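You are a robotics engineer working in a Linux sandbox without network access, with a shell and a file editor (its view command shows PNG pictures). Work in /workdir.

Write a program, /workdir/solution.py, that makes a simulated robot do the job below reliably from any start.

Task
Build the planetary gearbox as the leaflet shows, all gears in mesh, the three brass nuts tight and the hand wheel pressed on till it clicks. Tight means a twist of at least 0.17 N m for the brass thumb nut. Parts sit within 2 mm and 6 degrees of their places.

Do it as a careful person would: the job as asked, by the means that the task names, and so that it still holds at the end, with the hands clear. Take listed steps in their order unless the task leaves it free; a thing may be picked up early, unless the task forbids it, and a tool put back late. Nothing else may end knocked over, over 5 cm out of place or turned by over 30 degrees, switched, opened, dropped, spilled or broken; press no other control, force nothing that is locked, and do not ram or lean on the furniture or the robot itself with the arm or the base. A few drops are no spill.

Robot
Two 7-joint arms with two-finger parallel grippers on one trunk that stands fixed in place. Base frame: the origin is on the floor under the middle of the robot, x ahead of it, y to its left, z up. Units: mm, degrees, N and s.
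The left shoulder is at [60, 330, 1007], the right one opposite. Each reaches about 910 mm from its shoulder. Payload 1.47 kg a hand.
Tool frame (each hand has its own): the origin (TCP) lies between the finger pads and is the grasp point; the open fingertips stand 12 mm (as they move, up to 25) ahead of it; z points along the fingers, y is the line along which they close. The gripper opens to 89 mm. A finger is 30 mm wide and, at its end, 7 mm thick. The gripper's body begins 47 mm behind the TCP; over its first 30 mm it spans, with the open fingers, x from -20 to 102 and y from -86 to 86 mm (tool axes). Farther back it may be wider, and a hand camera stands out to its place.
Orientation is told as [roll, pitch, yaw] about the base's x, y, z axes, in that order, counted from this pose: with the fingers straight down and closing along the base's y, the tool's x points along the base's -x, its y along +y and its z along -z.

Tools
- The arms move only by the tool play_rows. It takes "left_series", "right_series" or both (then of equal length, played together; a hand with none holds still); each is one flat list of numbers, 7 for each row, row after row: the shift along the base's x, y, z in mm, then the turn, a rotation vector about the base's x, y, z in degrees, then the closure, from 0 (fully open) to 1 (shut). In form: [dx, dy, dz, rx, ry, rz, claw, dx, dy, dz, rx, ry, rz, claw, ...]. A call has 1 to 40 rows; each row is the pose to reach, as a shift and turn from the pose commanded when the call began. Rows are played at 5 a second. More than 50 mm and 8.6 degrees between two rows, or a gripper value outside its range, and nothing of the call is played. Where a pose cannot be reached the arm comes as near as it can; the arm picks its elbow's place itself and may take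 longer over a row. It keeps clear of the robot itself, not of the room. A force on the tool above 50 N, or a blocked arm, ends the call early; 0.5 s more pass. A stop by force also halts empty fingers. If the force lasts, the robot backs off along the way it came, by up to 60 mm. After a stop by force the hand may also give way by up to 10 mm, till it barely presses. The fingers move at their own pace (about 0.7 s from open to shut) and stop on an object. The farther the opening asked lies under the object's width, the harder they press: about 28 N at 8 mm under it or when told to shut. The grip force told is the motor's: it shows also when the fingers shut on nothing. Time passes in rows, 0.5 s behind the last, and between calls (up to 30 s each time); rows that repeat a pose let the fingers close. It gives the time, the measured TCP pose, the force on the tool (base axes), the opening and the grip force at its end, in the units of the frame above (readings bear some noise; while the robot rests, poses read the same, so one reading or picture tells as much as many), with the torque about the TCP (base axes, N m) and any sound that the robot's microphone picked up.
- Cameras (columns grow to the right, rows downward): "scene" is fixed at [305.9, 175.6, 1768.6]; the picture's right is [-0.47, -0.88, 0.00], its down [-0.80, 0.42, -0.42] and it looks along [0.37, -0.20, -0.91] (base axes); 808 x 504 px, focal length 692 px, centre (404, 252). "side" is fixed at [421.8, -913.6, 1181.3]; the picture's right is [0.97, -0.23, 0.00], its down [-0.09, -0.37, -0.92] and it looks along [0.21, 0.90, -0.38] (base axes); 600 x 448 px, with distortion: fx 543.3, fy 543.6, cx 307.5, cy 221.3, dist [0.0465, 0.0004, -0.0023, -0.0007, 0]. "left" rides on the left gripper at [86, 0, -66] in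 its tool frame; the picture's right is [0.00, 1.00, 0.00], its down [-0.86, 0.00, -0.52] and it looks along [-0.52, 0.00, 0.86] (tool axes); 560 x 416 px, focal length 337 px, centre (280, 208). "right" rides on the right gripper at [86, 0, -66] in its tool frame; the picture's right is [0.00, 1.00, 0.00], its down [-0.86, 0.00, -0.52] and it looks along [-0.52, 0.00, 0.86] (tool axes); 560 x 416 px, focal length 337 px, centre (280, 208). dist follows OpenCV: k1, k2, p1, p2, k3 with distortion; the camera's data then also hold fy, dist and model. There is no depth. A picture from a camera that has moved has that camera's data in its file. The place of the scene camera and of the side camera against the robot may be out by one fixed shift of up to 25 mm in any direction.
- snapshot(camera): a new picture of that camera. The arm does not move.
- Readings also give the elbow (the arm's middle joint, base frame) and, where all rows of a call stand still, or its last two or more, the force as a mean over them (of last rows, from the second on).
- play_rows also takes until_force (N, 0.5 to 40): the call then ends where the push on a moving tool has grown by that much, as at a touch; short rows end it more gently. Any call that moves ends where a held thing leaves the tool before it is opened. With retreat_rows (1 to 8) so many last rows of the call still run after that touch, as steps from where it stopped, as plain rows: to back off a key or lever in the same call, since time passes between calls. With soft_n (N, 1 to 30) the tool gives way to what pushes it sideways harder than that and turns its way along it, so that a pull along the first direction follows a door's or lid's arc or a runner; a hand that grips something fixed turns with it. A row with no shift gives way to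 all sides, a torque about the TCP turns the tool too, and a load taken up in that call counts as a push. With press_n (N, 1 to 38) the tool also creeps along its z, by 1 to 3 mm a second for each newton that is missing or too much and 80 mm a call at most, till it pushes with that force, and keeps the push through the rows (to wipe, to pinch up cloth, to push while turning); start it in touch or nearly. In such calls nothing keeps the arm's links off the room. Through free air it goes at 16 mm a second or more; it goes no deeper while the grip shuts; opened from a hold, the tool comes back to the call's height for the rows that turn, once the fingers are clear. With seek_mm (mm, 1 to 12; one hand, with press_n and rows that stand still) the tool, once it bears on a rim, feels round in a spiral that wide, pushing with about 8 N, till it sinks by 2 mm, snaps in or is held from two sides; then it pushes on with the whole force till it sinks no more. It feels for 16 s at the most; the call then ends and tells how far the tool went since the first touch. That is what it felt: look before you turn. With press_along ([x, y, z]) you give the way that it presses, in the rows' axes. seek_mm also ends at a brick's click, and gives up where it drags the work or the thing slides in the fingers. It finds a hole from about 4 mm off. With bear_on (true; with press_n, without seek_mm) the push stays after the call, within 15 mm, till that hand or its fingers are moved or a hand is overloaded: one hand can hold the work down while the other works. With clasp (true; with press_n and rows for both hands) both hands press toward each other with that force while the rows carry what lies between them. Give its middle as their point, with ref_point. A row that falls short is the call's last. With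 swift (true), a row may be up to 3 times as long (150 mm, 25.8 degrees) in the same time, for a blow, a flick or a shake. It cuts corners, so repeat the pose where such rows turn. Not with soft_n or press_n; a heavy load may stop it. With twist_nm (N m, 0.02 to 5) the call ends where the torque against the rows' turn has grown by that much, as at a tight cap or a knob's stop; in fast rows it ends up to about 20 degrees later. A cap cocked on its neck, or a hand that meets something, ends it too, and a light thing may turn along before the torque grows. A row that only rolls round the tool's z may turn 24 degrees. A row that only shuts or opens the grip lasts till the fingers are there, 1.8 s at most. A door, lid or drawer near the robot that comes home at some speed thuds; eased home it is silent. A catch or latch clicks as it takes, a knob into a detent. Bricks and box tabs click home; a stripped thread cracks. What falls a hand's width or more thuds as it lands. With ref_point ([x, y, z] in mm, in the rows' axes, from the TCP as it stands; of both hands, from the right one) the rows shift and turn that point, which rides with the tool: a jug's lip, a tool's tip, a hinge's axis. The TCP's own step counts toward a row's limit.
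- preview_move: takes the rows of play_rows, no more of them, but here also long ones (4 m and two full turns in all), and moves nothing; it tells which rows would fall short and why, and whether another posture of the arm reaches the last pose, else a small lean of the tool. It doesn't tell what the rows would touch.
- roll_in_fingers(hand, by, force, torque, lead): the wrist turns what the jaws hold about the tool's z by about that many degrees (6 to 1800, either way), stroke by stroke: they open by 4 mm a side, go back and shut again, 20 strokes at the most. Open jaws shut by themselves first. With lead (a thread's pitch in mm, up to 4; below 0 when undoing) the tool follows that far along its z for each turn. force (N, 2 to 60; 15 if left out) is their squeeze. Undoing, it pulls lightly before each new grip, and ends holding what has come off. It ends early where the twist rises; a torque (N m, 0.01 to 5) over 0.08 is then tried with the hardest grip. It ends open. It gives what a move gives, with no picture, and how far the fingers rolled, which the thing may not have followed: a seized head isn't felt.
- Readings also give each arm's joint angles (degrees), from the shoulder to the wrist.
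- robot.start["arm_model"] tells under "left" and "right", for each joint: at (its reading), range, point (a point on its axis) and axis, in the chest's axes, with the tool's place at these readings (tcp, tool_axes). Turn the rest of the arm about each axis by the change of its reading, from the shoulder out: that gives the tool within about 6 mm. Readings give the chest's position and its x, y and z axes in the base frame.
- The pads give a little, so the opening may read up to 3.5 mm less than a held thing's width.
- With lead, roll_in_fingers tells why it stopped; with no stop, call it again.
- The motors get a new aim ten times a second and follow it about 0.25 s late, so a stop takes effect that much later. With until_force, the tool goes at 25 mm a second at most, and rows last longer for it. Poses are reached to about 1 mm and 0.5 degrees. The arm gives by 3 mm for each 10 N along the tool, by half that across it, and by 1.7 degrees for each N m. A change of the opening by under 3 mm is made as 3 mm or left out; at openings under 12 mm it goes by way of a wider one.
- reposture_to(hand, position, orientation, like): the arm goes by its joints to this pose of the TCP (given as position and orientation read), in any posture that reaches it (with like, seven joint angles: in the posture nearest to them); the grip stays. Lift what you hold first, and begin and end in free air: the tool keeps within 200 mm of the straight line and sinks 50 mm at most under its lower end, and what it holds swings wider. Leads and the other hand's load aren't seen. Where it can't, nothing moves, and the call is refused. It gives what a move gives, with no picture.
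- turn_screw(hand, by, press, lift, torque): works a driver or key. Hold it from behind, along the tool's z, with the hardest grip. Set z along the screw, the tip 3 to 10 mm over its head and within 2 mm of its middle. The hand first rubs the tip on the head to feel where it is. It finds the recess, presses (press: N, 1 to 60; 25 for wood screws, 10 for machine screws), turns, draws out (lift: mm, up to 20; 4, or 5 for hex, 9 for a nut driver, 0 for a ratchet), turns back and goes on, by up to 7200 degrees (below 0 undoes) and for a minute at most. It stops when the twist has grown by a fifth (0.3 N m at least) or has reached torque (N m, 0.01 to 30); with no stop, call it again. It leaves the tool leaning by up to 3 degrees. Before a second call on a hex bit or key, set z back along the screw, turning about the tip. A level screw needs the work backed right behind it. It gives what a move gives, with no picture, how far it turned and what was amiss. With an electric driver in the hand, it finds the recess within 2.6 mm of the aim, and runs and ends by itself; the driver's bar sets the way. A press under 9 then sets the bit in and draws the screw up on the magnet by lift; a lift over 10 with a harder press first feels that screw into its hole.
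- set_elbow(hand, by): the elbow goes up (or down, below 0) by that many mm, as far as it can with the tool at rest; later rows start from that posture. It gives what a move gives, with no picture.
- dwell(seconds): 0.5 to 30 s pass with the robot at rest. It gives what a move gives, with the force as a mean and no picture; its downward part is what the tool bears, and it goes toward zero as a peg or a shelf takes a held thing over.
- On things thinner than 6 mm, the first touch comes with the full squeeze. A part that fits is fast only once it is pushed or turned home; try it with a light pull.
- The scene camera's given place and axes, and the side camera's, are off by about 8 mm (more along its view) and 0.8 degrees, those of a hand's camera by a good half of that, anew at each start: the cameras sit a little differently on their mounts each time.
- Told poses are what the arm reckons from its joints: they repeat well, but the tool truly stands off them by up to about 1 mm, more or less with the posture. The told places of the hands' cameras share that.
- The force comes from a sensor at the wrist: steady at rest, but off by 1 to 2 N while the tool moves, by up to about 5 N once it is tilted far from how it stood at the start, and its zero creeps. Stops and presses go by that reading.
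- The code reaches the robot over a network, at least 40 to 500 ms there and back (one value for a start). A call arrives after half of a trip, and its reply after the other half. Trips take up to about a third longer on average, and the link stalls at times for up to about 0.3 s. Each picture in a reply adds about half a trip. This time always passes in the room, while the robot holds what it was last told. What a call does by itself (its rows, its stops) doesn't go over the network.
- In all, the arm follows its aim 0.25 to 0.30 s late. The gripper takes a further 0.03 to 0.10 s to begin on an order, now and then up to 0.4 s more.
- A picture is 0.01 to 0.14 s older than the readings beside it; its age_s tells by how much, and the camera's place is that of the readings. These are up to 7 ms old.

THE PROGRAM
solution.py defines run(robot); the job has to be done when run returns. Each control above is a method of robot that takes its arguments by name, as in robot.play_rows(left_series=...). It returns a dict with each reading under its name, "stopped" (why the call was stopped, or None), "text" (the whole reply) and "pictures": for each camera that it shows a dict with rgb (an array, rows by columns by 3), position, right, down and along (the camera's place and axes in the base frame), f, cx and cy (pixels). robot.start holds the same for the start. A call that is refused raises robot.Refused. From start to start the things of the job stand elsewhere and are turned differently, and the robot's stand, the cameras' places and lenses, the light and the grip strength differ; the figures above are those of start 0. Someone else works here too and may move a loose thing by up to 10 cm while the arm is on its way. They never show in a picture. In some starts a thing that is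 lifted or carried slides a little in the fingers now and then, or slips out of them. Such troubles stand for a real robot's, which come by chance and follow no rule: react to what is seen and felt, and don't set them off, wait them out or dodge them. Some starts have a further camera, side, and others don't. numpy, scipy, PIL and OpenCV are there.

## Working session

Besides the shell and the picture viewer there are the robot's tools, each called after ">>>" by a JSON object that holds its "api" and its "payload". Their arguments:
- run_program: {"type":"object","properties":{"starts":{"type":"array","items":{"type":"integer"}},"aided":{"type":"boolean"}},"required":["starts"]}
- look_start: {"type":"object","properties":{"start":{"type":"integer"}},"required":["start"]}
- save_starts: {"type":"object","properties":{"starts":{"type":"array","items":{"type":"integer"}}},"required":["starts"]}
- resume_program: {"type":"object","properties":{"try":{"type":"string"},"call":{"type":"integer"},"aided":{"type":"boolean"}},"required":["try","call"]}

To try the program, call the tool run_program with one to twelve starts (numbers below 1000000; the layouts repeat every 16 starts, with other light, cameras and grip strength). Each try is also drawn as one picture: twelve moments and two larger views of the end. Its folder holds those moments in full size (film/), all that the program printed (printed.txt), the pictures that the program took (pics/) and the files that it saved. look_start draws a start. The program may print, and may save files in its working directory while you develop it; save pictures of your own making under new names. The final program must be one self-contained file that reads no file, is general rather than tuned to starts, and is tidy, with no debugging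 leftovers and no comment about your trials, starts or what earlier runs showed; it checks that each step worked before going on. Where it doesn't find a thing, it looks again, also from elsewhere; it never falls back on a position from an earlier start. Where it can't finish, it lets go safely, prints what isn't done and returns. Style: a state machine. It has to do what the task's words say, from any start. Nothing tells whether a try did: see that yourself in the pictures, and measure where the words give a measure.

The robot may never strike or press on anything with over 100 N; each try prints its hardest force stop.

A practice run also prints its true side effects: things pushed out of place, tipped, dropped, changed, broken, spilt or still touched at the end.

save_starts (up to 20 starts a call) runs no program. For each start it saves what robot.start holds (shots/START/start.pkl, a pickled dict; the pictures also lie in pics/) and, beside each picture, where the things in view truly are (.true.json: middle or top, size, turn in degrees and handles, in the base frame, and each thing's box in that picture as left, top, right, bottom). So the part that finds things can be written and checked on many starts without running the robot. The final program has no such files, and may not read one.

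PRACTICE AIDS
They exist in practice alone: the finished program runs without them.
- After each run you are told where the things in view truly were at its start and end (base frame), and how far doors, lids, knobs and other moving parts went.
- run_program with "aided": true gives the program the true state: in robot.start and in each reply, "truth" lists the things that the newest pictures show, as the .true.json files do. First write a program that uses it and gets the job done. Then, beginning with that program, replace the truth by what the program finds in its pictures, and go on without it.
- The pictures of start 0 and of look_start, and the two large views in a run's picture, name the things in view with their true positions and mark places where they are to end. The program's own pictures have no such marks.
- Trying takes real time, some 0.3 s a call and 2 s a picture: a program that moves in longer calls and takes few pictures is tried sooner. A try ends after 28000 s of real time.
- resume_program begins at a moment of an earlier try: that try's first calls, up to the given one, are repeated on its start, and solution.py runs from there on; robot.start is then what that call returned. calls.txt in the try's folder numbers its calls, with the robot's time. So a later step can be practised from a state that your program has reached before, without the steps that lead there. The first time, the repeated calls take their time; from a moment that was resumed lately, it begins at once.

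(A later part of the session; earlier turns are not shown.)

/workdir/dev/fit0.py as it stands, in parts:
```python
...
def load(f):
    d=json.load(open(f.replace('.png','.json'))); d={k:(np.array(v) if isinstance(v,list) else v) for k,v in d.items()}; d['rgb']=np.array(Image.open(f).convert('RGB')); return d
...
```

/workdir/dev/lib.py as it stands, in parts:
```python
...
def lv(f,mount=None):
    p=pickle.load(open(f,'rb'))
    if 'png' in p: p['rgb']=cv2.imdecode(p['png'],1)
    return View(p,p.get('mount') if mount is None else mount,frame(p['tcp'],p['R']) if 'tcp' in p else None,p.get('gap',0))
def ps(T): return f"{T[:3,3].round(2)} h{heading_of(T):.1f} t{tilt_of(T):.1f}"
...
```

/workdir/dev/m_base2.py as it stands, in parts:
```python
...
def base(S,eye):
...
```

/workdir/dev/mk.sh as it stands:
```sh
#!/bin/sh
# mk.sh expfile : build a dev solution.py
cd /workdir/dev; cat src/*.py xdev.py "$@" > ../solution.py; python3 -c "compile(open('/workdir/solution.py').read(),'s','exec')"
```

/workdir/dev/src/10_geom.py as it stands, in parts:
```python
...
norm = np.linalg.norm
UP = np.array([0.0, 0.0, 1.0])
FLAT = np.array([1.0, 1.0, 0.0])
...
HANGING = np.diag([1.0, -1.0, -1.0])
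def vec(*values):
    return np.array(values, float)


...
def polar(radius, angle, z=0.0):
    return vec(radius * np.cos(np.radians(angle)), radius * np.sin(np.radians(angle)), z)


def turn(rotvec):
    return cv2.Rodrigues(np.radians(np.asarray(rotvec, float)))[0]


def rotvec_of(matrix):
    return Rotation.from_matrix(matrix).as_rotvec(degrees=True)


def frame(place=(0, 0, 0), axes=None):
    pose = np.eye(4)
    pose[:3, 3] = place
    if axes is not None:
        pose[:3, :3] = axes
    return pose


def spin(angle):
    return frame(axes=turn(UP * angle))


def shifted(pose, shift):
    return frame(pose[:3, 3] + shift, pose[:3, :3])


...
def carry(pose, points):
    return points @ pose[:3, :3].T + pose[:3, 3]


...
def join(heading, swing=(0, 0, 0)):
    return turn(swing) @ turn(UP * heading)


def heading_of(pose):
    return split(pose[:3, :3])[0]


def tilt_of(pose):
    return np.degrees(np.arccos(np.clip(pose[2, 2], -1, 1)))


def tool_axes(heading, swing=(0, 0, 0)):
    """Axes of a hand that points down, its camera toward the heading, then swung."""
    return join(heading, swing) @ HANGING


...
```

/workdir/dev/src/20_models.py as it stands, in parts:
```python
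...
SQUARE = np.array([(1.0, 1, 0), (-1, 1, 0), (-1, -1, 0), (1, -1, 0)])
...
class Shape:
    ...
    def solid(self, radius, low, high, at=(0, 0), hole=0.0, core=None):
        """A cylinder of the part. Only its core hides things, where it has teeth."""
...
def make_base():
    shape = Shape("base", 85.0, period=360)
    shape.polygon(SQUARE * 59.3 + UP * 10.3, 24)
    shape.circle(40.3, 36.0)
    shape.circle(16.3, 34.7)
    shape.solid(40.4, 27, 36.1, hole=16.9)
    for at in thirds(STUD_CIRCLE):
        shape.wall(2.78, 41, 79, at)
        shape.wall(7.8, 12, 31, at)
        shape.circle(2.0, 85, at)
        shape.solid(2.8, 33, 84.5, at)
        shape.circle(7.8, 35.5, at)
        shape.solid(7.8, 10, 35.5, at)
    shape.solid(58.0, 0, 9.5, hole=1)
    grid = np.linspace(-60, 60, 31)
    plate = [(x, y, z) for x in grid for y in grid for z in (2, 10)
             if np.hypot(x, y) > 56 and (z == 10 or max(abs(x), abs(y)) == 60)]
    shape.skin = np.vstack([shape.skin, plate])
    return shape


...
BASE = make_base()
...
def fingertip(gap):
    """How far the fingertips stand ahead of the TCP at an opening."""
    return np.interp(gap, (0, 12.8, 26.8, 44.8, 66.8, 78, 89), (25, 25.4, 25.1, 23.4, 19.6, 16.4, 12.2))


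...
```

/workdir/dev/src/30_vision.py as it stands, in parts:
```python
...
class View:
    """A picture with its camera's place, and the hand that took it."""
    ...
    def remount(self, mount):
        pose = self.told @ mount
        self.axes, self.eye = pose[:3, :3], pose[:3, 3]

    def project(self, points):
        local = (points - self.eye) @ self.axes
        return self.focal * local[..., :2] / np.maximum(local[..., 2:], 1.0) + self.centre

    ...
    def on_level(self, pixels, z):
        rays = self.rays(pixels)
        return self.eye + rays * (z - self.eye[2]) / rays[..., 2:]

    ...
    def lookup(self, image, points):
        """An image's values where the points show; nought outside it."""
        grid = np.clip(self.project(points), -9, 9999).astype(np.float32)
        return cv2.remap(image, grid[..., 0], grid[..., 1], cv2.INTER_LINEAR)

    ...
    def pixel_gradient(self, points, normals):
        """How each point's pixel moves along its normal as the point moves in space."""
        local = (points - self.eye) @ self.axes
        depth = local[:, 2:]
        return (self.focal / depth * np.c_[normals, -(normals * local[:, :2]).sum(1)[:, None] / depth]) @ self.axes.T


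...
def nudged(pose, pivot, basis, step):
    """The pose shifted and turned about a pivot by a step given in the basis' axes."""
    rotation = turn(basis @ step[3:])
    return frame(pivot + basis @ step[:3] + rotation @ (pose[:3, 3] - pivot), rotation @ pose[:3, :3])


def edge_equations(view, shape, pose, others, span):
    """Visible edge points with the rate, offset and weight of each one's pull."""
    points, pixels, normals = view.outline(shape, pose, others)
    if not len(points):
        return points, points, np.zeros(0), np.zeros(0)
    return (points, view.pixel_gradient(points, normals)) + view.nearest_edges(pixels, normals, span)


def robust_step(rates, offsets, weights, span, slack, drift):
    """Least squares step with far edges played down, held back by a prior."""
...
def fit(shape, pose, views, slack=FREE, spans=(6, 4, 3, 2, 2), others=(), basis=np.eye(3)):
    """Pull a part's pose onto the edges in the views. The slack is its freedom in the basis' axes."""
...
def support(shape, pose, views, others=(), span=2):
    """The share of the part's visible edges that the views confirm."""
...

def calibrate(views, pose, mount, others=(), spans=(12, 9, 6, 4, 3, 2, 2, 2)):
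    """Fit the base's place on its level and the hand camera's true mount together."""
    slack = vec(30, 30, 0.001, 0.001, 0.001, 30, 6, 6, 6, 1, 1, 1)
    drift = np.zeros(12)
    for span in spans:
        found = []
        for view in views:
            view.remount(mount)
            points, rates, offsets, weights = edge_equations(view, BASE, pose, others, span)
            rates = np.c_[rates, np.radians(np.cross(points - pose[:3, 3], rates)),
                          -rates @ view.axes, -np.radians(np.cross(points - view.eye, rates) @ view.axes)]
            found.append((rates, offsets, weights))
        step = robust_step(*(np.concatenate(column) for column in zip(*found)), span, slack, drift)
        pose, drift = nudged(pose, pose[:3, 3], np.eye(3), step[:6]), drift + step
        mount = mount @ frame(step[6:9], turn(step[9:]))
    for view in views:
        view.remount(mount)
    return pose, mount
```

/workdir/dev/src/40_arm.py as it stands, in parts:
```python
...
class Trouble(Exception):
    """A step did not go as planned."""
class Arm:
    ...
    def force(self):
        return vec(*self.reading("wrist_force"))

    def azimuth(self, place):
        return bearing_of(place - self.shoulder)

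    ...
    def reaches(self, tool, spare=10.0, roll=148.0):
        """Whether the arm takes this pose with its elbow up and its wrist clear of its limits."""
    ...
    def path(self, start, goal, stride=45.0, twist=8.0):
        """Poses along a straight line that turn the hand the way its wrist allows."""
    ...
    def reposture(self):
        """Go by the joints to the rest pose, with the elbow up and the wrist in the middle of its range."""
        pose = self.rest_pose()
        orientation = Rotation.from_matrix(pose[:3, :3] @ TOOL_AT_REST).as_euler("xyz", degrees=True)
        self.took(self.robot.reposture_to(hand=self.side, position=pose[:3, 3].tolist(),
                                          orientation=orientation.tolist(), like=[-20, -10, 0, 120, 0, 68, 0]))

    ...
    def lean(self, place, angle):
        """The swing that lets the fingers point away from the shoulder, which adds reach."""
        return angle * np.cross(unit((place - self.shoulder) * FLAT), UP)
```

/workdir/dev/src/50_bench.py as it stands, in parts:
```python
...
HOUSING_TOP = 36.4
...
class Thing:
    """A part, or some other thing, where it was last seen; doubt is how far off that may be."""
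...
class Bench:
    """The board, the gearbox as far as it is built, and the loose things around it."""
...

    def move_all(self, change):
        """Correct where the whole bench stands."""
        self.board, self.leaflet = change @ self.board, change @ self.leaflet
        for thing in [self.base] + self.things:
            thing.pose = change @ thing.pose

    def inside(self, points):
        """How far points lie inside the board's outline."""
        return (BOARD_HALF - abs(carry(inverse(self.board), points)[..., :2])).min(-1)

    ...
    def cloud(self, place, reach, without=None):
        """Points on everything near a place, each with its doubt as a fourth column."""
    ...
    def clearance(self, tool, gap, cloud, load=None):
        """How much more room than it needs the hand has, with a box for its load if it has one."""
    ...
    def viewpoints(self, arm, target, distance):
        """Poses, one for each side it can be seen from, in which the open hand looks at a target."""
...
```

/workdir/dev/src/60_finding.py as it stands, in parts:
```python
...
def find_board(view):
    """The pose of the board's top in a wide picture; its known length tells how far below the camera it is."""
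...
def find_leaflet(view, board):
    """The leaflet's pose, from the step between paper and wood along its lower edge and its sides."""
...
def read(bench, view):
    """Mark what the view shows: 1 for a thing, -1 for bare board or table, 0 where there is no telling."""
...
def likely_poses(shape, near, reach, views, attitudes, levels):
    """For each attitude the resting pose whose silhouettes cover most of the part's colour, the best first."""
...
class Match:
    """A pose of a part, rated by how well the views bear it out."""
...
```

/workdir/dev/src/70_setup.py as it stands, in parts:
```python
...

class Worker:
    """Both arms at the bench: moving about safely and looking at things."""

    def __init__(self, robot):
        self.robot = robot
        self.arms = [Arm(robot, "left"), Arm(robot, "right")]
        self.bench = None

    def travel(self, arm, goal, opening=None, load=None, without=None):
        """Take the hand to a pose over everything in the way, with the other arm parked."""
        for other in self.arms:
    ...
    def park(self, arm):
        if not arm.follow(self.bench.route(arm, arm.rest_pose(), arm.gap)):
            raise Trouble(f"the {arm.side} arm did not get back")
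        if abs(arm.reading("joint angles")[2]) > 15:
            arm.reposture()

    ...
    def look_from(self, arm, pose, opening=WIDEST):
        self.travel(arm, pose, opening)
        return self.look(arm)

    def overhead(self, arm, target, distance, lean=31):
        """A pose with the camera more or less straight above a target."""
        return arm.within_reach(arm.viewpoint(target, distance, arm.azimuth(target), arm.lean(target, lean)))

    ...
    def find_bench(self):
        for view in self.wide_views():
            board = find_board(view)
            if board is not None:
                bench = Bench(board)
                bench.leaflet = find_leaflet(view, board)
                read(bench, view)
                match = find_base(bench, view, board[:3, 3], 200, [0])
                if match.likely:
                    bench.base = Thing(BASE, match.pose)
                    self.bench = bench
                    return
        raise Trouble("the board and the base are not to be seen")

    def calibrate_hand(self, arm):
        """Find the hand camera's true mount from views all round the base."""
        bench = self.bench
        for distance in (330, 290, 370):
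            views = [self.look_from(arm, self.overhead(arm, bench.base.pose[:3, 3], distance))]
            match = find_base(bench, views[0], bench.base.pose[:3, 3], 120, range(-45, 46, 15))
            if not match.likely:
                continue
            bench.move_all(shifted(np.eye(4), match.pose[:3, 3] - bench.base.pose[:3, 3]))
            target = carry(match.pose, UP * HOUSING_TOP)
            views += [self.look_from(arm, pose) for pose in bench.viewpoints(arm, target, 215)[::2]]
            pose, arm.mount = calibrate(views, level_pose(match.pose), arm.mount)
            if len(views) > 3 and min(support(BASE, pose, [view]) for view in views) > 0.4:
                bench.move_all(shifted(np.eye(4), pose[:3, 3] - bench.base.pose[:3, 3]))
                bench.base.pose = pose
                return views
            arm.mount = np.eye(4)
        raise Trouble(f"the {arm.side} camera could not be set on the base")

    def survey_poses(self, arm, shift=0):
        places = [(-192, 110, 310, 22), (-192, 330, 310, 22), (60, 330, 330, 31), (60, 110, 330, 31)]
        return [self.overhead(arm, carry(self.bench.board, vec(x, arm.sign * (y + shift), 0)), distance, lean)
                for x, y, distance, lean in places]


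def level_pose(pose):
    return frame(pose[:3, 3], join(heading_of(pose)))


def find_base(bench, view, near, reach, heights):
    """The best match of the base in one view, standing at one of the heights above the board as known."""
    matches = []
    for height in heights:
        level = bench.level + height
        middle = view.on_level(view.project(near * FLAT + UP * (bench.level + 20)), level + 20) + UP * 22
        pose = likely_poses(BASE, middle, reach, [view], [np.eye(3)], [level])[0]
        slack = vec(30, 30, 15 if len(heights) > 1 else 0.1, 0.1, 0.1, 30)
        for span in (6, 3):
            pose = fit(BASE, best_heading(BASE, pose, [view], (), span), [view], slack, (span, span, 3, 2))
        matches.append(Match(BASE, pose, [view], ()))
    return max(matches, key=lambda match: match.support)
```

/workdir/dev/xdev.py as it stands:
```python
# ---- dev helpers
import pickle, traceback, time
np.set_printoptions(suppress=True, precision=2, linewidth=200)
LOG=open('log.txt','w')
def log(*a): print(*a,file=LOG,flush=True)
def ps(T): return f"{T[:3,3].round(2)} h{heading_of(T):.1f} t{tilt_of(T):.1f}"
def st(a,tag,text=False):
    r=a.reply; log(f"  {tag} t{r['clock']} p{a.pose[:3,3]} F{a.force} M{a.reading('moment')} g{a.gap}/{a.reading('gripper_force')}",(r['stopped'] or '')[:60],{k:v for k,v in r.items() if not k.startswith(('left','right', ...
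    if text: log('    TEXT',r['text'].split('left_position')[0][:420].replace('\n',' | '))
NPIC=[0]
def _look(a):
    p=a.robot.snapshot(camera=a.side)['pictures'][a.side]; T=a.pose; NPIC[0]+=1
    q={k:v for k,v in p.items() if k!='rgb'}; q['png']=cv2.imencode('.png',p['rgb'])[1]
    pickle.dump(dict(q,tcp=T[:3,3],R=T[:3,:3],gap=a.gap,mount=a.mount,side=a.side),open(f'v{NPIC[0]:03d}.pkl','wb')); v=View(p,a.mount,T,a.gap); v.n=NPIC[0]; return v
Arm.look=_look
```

```bash
cd /workdir/runs; for s in 0 1 2 3 4 5 6 7; do echo "== $s"; grep -v '^  \|Traceback\|^$' 013_start$s/log.txt | cut -c1-200; done; for s in 2 5 6; do tail -3 013_start$s/calls.txt | cut -c1-250; done
```

```text
== 0
scene [691.04 -69.69 751.9 ] h0.1 t0.0 [707.46 -69.8  751.89] h0.2 t0.0
left 5 [716.51 -70.45 750.81] h0.3 t0.0 [-0.86  0.03  0.03] [ 0.03 -0.42 -0.11] [np.float64(0.75), np.float64(0.67), np.float64(0.74), np.float64(0.72), np.float64(0.71)] 40.5
right 5 [716.03 -69.3  753.84] h-0.7 t0.0 [ 0.7  -4.88 -0.04] [-0.42 -0.53  0.24] [np.float64(0.82), np.float64(0.73), np.float64(0.8), np.float64(0.77), np.float64(0.72)] 97.7
124.1
== 1
scene [ 690.52 -118.73  738.96] h-0.8 t0.0 [ 707.31 -118.58  738.94] h-0.8 t0.1
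left 5 [ 715.63 -121.4   749.41] h-0.3 t0.0 [ 5.71 -1.04 -0.95] [-0.67  0.07  0.23] [np.float64(0.71), np.float64(0.76), np.float64(0.74), np.float64(0.77), np.float64(0.71)] 59.8
right 5 [ 714.27 -120.58  754.62] h-0.7 t0.0 [ 3.71 -2.61 -0.48] [ 0.73 -0.72  0.37] [np.float64(0.84), np.float64(0.79), np.float64(0.84), np.float64(0.79), np.float64(0.81)] 106.5
128.5
== 2
scene [685.78  38.55 742.16] h-0.1 t0.0 [701.43  38.05 742.14] h0.0 t0.0
left 5 [713.65  30.61 755.51] h-0.4 t0.0 [4.81 0.53 0.28] [ 0.39 -0.23  0.09] [np.float64(0.72), np.float64(0.63), np.float64(0.71), np.float64(0.7), np.float64(0.67)] 33.0
<run_path>.Trouble: the right camera could not be set on the base
== 3
scene [ 707.45 -117.13  749.93] h-0.4 t0.0 [ 723.04 -117.33  749.91] h-0.5 t0.0
left 5 [ 710.5  -117.71  770.24] h-0.3 t0.0 [ 0.15 10.87  1.19] [ 1.58 -0.67  0.56] [np.float64(0.63), np.float64(0.52), np.float64(0.42), np.float64(0.58), np.float64(0.53)] 83.3
right 5 [ 715.33 -119.72  747.99] h-0.0 t0.0 [ 0.02 -4.82 -0.21] [-0.67 -0.11 -0.1 ] [np.float64(0.72), np.float64(0.67), np.float64(0.61), np.float64(0.66), np.float64(0.65)] 129.8
151.2
== 4
scene [ 702.25 -177.08  769.61] h0.2 t0.0 [ 717.26 -176.94  769.6 ] h0.1 t0.0
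left 5 [ 714.72 -171.22  754.34] h0.2 t0.0 [2.12 5.35 0.09] [-0.04 -0.07 -0.34] [np.float64(0.71), np.float64(0.64), np.float64(0.69), np.float64(0.61), np.float64(0.58)] 37.7
right 5 [ 714.01 -170.17  756.17] h0.3 t0.0 [-3.49  6.23  0.35] [0.66 0.13 0.02] [np.float64(0.72), np.float64(0.76), np.float64(0.7), np.float64(0.76), np.float64(0.76)] 87.8
112.0
== 5
scene [696.02 -25.63 732.2 ] h0.9 t0.0 [712.36 -24.57 732.18] h0.9 t0.1
<run_path>.Trouble: the left camera could not be set on the base
== 6
scene [ 686.1  -183.07  740.7 ] h-0.4 t0.0 [ 702.43 -183.18  740.69] h-0.3 t0.0
<run_path>.Trouble: the left camera could not be set on the base
== 7
scene [688.66 -67.37 753.1 ] h-0.4 t0.0 [704.64 -68.19 753.09] h-0.3 t0.0
left 5 [714.47 -69.73 754.91] h-0.3 t0.0 [4.72 0.71 0.43] [ 0.27 -0.85  0.24] [np.float64(0.61), np.float64(0.65), np.float64(0.63), np.float64(0.58), np.float64(0.62)] 39.1
right 5 [714.63 -70.43 753.58] h0.1 t0.0 [4.19 2.56 0.1 ] [ 0.1   0.16 -0.04] [np.float64(0.83), np.float64(0.8), np.float64(0.77), np.float64(0.77), np.float64(0.74)] 86.5
107.9
51 128.2 s snapshot
52 131.8 s play_rows
53 131.9 s snapshot
31 86.7 s snapshot
32 90.5 s play_rows
33 90.8 s snapshot
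31 81.1 s snapshot
32 84.7 s play_rows
33 84.8 s snapshot
```

```bash
cd /workdir/dev; python3 - <<'E'
p='/workdir/dev/src/30_vision.py'; s=open(p).read()
a=s.index('def calibrate(')
s=s[:a]+'''def sighting_equations(view, pose, pixels):
    """Like edge_equations, but toward the pixels at which the base's points are known to show."""
    points = np.repeat(carry(pose, BASE.points), 2, 0)
    normals = np.tile(np.eye(2), (len(pixels), 1))
    offsets = (pixels - view.project(points[::2])).ravel()
    return points, view.pixel_gradient(points, normals), offsets, np.full(len(points), 0.2)


def calibrate(views, sightings, pose, level_known):
    """Fit the base's pose and the hand camera's true mount together, from the base as seen in each view."""
    slack = vec(30, 30, 0.001 if level_known else 30, 0.001, 0.001, 30, 6, 6, 6, 1, 1, 1)
    shown = [view.project(carry(sighting, BASE.points)) for view, sighting in zip(views, sightings)]
    mount, drift = np.eye(4), np.zeros(12)
    for span in (60, 30, 15, 6, 4, 3, 2, 2, 2):
        found = []
        for view, pixels in zip(views, shown):
            view.remount(mount)
            points, rates, offsets, weights = (sighting_equations(view, pose, pixels) if span > 10
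                                               else edge_equations(view, BASE, pose, (), span))
            rates = np.c_[rates, np.radians(np.cross(points - pose[:3, 3], rates)),
                          -rates @ view.axes, -np.radians(np.cross(points - view.eye, rates) @ view.axes)]
            found.append((rates, offsets, weights))
        step = robust_step(*(np.concatenate(column) for column in zip(*found)), span, slack, drift)
        pose, drift = nudged(pose, pose[:3, 3], np.eye(3), step[:6]), drift + step
        mount = mount @ frame(step[6:9], turn(step[9:]))
    for view in views:
        view.remount(mount)
    return pose, mount
'''
open(p,'w').write(s)

p='/workdir/dev/src/70_setup.py'; s=open(p).read()
a=s.index('    def calibrate_hand'); b=s.index('    def survey_poses')
s=s[:a]+'''    def calibrate_hand(self, arm):
        """Find the hand camera's true mount from views all round the base, and the board's height by touch."""
        bench = self.bench
        for distance in (330, 290, 370):
            arm.mount = np.eye(4)
            views = [self.look_from(arm, self.overhead(arm, bench.base.pose[:3, 3], distance))]
            matches = [find_base(bench, views[0], bench.base.pose[:3, 3], 120, range(-45, 46, 15))]
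            if not matches[0].likely:
                continue
            bench.follow_base(matches[0].pose)
            for pose in bench.viewpoints(arm, carry(bench.base.pose, UP * HOUSING_TOP), 215)[::2]:
                views.append(self.look_from(arm, pose))
                matches.append(find_base(bench, views[-1], bench.base.pose[:3, 3], 35, (-8, 0, 8)))
            views, sightings = zip(*[(view, match.pose) for view, match in zip(views, matches) if match.likely])
            pose, arm.mount = calibrate(views, sightings, bench.base.pose, level_known=False)
            if len(views) < 4 or min(support(BASE, pose, [view]) for view in views) < 0.45:
                continue
            bench.follow_base(pose)
            read(bench, views[0])
            level = self.touch_board(arm, views[0])
            pose, arm.mount = calibrate(views, [pose] * len(views), shifted(pose, UP * (level - bench.level)), True)
            bench.follow_base(pose)
            return list(views)
        raise Trouble(f"the {arm.side} camera could not be set on the base")

    def touch_board(self, arm, view):
        """The height of the board, felt with shut fingers on a spot that the view shows to be bare."""
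        bench = self.bench
        around = np.array([polar(r, angle) for r in (0, 10, 20, 30) for angle in range(0, 360, 20)])
        spots = carry(bench.board, np.array([(x, y, 0) for x in range(-115, 0, 10) for y in range(-250, 251, 10)]))
        bare = (view.lookup(view.foreground, spots[:, None] + around) < -0.5).mean(1)
        tools = [frame(spot + UP * fingertip(0), join(arm.azimuth(spot), arm.lean(spot, 0)) @ HANGING)
                 for spot in spots[np.lexsort((norm(spots - bench.base.middle, axis=1), -np.round(bare, 1)))]]
        tried = []
        for tool in tools:
            above = shifted(tool, UP * 16)
            if len(tried) > 2 or any(norm(tool[:3, 3] - place) < 30 for place in tried) or not arm.reaches(above, 20):
                continue
            if bench.clearance(above, 0, bench.cloud(tool[:3, 3], 200)) < 14:
                continue
            tried.append(tool[:3, 3])
            self.travel(arm, above, 0)
            arm.shift(-UP * 30, stride=1.2, until_force=4)
            arm.shift(-UP * 1.5)
            level, felt = arm.pose[2, 3] - FINGERS_SHUT, arm.force[2] > 1.5
            arm.shift(UP * 30)
            if felt and abs(level - bench.level) < 9:
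                return level
        raise Trouble("the board could not be felt")

'''+s[b:]
s=s.replace('''def level_pose(pose):
    return frame(pose[:3, 3], join(heading_of(pose)))


''','')
s=s.replace('\n\nclass Worker:','\nFINGERS_SHUT = 24.8\n\n\nclass Worker:')
s=s.replace("join(arm.azimuth(spot), arm.lean(spot, 0)) @ HANGING","tool_axes(arm.azimuth(spot))")
open(p,'w').write(s)

p='/workdir/dev/src/50_bench.py'; s=open(p).read()
a=s.index('    def move_all'); b=s.index('    def inside(self')
s=s[:a]+'''    def follow_base(self, pose):
        """Correct where the whole bench stands, now that the base's pose is better known."""
        shift = pose[:3, 3] - self.base.pose[:3, 3]
        self.board, self.leaflet = shifted(self.board, shift), shifted(self.leaflet, shift)
        self.base.pose = level_pose(pose)

'''+s[b:]
open(p,'w').write(s)
p='/workdir/dev/src/10_geom.py'; s=open(p).read()
s=s.replace('def tilt_of(','''def level_pose(pose):
    return frame(pose[:3, 3], join(heading_of(pose)))


def tilt_of(''')
open(p,'w').write(s)
E
cat > /tmp/v4.py <<'E'
import sys; sys.path.insert(0,'/workdir/dev')
from lib import *
for s,n0 in ((2,10),(3,1),(5,1),(6,1),(1,1),(0,1)):
    V=[lv(f'/workdir/runs/013_start{s}/v{n:03d}.pkl',np.eye(4)) for n in range(n0,n0+5)]
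    v=View(pickle.load(open(f'/workdir/shots/{s}/start.pkl','rb'))['pictures']['scene']); B=find_board(v); b=Bench(B); b.leaflet=find_leaflet(v,B); read(b,v); b.base=Thing(BASE,find_base(b,v,B[:3,3],200,[0]).pose)
    t0=time.time(); read(b,V[0]); M=[find_base(b,V[0],b.base.pose[:3,3],120,range(-45,46,15))]; b.follow_base(M[0].pose); t1=time.time()
    for v in V[1:]: read(b,v); M.append(find_base(b,v,b.base.pose[:3,3],35,(-8,0,8)))
    print(s,[(round(float(m.support),2),round(float(m.fill),2),*m.pose[:3,3].round().astype(int).tolist()) for m in M],round(t1-t0,1),round(time.time()-t1,1))
    P,m=calibrate(V,[m.pose for m in M],b.base.pose,False); print('  ',ps(P),m[:3,3],rotvec_of(m[:3,:3]),np.array([support(BASE,P,[v]) for v in V]))
    P,m=calibrate(V,[P]*5,shifted(P,UP*(754-P[2,3])),True); print('  ',ps(P),m[:3,3],rotvec_of(m[:3,:3]),np.array([support(BASE,P,[v]) for v in V]))
E
python3 /tmp/v4.py
```

```text
2 [(0.85, 1.0, 708, 33, 749), (0.82, 0.85, 722, 35, 753), (0.8, 0.95, 710, 37, 752), (0.81, 0.93, 708, 25, 751), (0.81, 0.87, 720, 23, 752)] 3.4 7.8
   [714.96  30.08 753.88] h0.1 t0.0 [ 4.78 -4.01 -5.05] [ 0.22  0.2  -0.27] [0.86 0.8  0.8  0.79 0.81]
   [714.95  30.07 754.  ] h0.1 t0.0 [ 4.78 -3.88 -5.16] [ 0.24  0.2  -0.28] [0.86 0.8  0.8  0.79 0.81]
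3 [(0.7, 1.0, 710, -121, 771), (0.72, 0.81, 706, -117, 768), (0.62, 0.94, 708, -124, 770), (0.71, 0.95, 715, -119, 770), (0.72, 0.84, 713, -112, 769)] 3.1 7.0
   [ 714.55 -120.7   754.15] h-0.1 t0.0 [-0.7  -3.23 16.29] [ 0.09 -0.49  0.23] [0.72 0.71 0.61 0.67 0.7 ]
   [ 714.59 -120.72  754.  ] h-0.1 t0.0 [-0.69 -3.35 16.43] [ 0.08 -0.49  0.23] [0.72 0.71 0.61 0.67 0.7 ]
5 [(0.68, 0.95, 716, -11, 761), (0.69, 0.78, 717, -28, 761), (0.27, 0.82, 717, -12, 749), (0.62, 0.79, 712, -11, 759), (0.68, 0.76, 706, -21, 760)] 3.2 8.1
   [714.8  -20.28 753.48] h-0.5 t0.0 [ 7.69 -2.97  6.42] [-0.01  0.22  0.76] [0.67 0.66 0.61 0.65 0.64]
   [714.72 -20.24 754.  ] h-0.6 t0.0 [ 7.75 -2.44  5.95] [0.06 0.21 0.86] [0.67 0.67 0.61 0.65 0.64]
6 [(0.65, 0.98, 716, -165, 739), (0.3, 0.86, 739, -176, 739), (0.59, 0.95, 722, -164, 743), (0.57, 0.94, 710, -170, 739), (0.33, 0.8, 717, -196, 736)] 3.3 8.1
   [ 715.38 -170.84  751.79] h0.3 t0.0 [  4.92  -0.95 -11.8 ] [0.49 0.02 0.2 ] [0.67 0.61 0.59 0.59 0.59]
   [ 714.63 -170.28  754.  ] h0.2 t0.0 [  4.99   0.48 -13.92] [0.56 0.01 0.28] [0.68 0.61 0.59 0.59 0.58]
1 [(0.82, 0.99, 722, -118, 749), (0.82, 0.81, 716, -128, 749), (0.77, 0.96, 722, -121, 750), (0.76, 0.95, 716, -116, 746), (0.77, 0.85, 710, -122, 746)] 3.6 8.5
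   [ 714.86 -120.88  752.67] h-0.1 t0.0 [ 5.53  0.83 -4.04] [-0.59  0.12  0.06] [0.79 0.81 0.72 0.77 0.77]
   [ 714.5  -120.63  754.  ] h-0.1 t0.0 [ 5.61  1.94 -5.29] [-0.48  0.1   0.12] [0.8  0.8  0.72 0.77 0.76]
0 [(0.77, 0.99, 715, -73, 751), (0.82, 0.82, 716, -68, 751), (0.75, 0.92, 714, -71, 750), (0.74, 0.94, 717, -73, 751), (0.8, 0.79, 719, -70, 751)] 3.7 8.2
   [715.63 -69.91 755.17] h0.0 t0.0 [-0.73  4.01 -4.03] [ 0.53 -0.46  0.21] [0.81 0.81 0.72 0.75 0.78]
   [715.87 -70.05 754.  ] h0.1 t0.0 [-0.78  2.95 -2.95] [ 0.39 -0.44  0.14] [0.8  0.78 0.73 0.75 0.78]
```

```bash
cd /workdir/dev; python3 - <<'E'
p='/workdir/dev/src/20_models.py'; s=open(p).read()
s=s.replace('''    shape.solid(58.0, 0, 9.5, hole=1)
    grid = np.linspace(-60, 60, 31)
    plate = [(x, y, z) for x in grid for y in grid for z in (2, 10)
             if np.hypot(x, y) > 56 and (z == 10 or max(abs(x), abs(y)) == 60)]
    shape.skin = np.vstack([shape.skin, plate])
''','''    plate = [(0, 0, 58.5, 0, 0, 9.5)] + [(x, y, 20, 0, 0, 9.5) for x, y, _ in SQUARE * 38.5]
    shape.solids = np.vstack([shape.solids, plate])
    grid = np.linspace(-60, 60, 31)
    plate = [(x, y, z) for x in grid for y in grid for z in (2, 10)
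             if np.hypot(x, y) > 30 and (z == 10 or max(abs(x), abs(y)) == 60)]
    shape.skin = np.vstack([shape.skin, plate])
''')
open(p,'w').write(s)
p='/workdir/dev/src/70_setup.py'; s=open(p).read()
a=s.index('def find_base')
s=s[:a]+'''def find_base(bench, view, near, reach, heights=(0,), headings=range(0, 90, 10)):
    """The best match of the base in one view, standing at one of the heights above the board as known."""
    matches = []
    for height in heights:
        level = bench.level + height
        middle = view.on_level(view.project(near * FLAT + UP * (bench.level + 20)), level + 20) + UP * 22
        pose = likely_poses(BASE, middle, reach, [view], [join(heading) for heading in headings], [level])[0]
        slack = vec(30, 30, 15 if len(heights) > 1 else 0.1, 0.1, 0.1, 30)
        for quarter in range(0, 360, 90):
            fitted = fit(BASE, pose @ spin(quarter), [view], slack, (9, 7, 5, 4, 3, 2))
            matches.append((support(BASE, fitted, [view]), fitted))
    return Match(BASE, max(matches, key=lambda match: match[0])[1], [view], ())
'''
s=s.replace("board[:3, 3], 200, [0])","board[:3, 3], 200)").replace("35, (-8, 0, 8)))","45, (-6, 6), [heading]))").replace("            bench.follow_base(matches[0].pose)\n","            bench.follow_base(matches[0].pose)\n            heading = heading_of(bench.base.pose)\n")
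s=s.replace("range(-45, 46, 15))]","range(-40, 41, 20))]")
open(p,'w').write(s)
E
sed -i 's/200,\[0\])/200)/; s/35,(-8,0,8))/45,(-6,6),[heading_of(b.base.pose)])/; s/range(-45,46,15)/range(-40,41,20)/' /tmp/v4.py; python3 /tmp/v4.py | grep -v '^   '
cat > exp4.py <<'E'
def run(robot):
    try: go(robot)
    except Exception: log(traceback.format_exc()); print('EXC')
def go(robot):
    w=Worker(robot); S={}
    for a in w.arms: a.reposture()
    w.find_bench(); log('scene',ps(w.bench.board),ps(w.bench.base.pose))
    for a in w.arms:
        V=w.calibrate_hand(a); log(a.side,len(V),ps(w.bench.base.pose),a.mount[:3,3],rotvec_of(a.mount[:3,:3]),np.array([support(BASE,w.bench.base.pose,[v]) for v in V]),a.reply['clock'])
        U=[w.look_from(a,p,0) for p in w.survey_poses(a)]
        S[a.side]=dict(cal=[v.n for v in V],sur=[v.n for v in U],mount=a.mount,base=w.bench.base.pose)
    pickle.dump(dict(S,board=w.bench.board,leaflet=w.bench.leaflet),open('S.pkl','wb')); w.park(a); log(a.reply['clock'])
E
./mk.sh exp4.py
```

```text
2 [(0.85, 1.0, 708, 33, 749), (0.82, 0.86, 722, 35, 753), (0.79, 0.96, 710, 37, 752), (0.8, 0.93, 708, 25, 751), (0.81, 0.87, 720, 23, 752)] 0.6 1.1
3 [(0.69, 1.0, 710, -121, 771), (0.72, 0.8, 706, -117, 768), (0.61, 0.94, 708, -124, 770), (0.71, 0.96, 715, -119, 770), (0.72, 0.84, 713, -112, 769)] 0.5 1.0
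5 [(0.67, 0.95, 716, -11, 761), (0.68, 0.78, 717, -28, 761), (0.63, 0.83, 722, -18, 762), (0.61, 0.8, 712, -11, 759), (0.67, 0.76, 706, -21, 760)] 0.5 1.0
6 [(0.65, 0.99, 716, -165, 739), (0.61, 0.76, 726, -176, 747), (0.59, 0.95, 722, -164, 743), (0.56, 0.95, 710, -170, 739), (0.59, 0.78, 714, -181, 745)] 0.5 1.1
1 [(0.81, 0.99, 722, -118, 749), (0.81, 0.81, 717, -128, 749), (0.77, 0.96, 722, -121, 750), (0.76, 0.96, 716, -116, 746), (0.78, 0.83, 710, -122, 746)] 0.5 1.0
0 [(0.77, 0.99, 715, -73, 751), (0.82, 0.81, 716, -68, 751), (0.74, 0.93, 714, -71, 750), (0.74, 0.95, 717, -73, 751), (0.79, 0.8, 719, -70, 752)] 0.6 1.0
```

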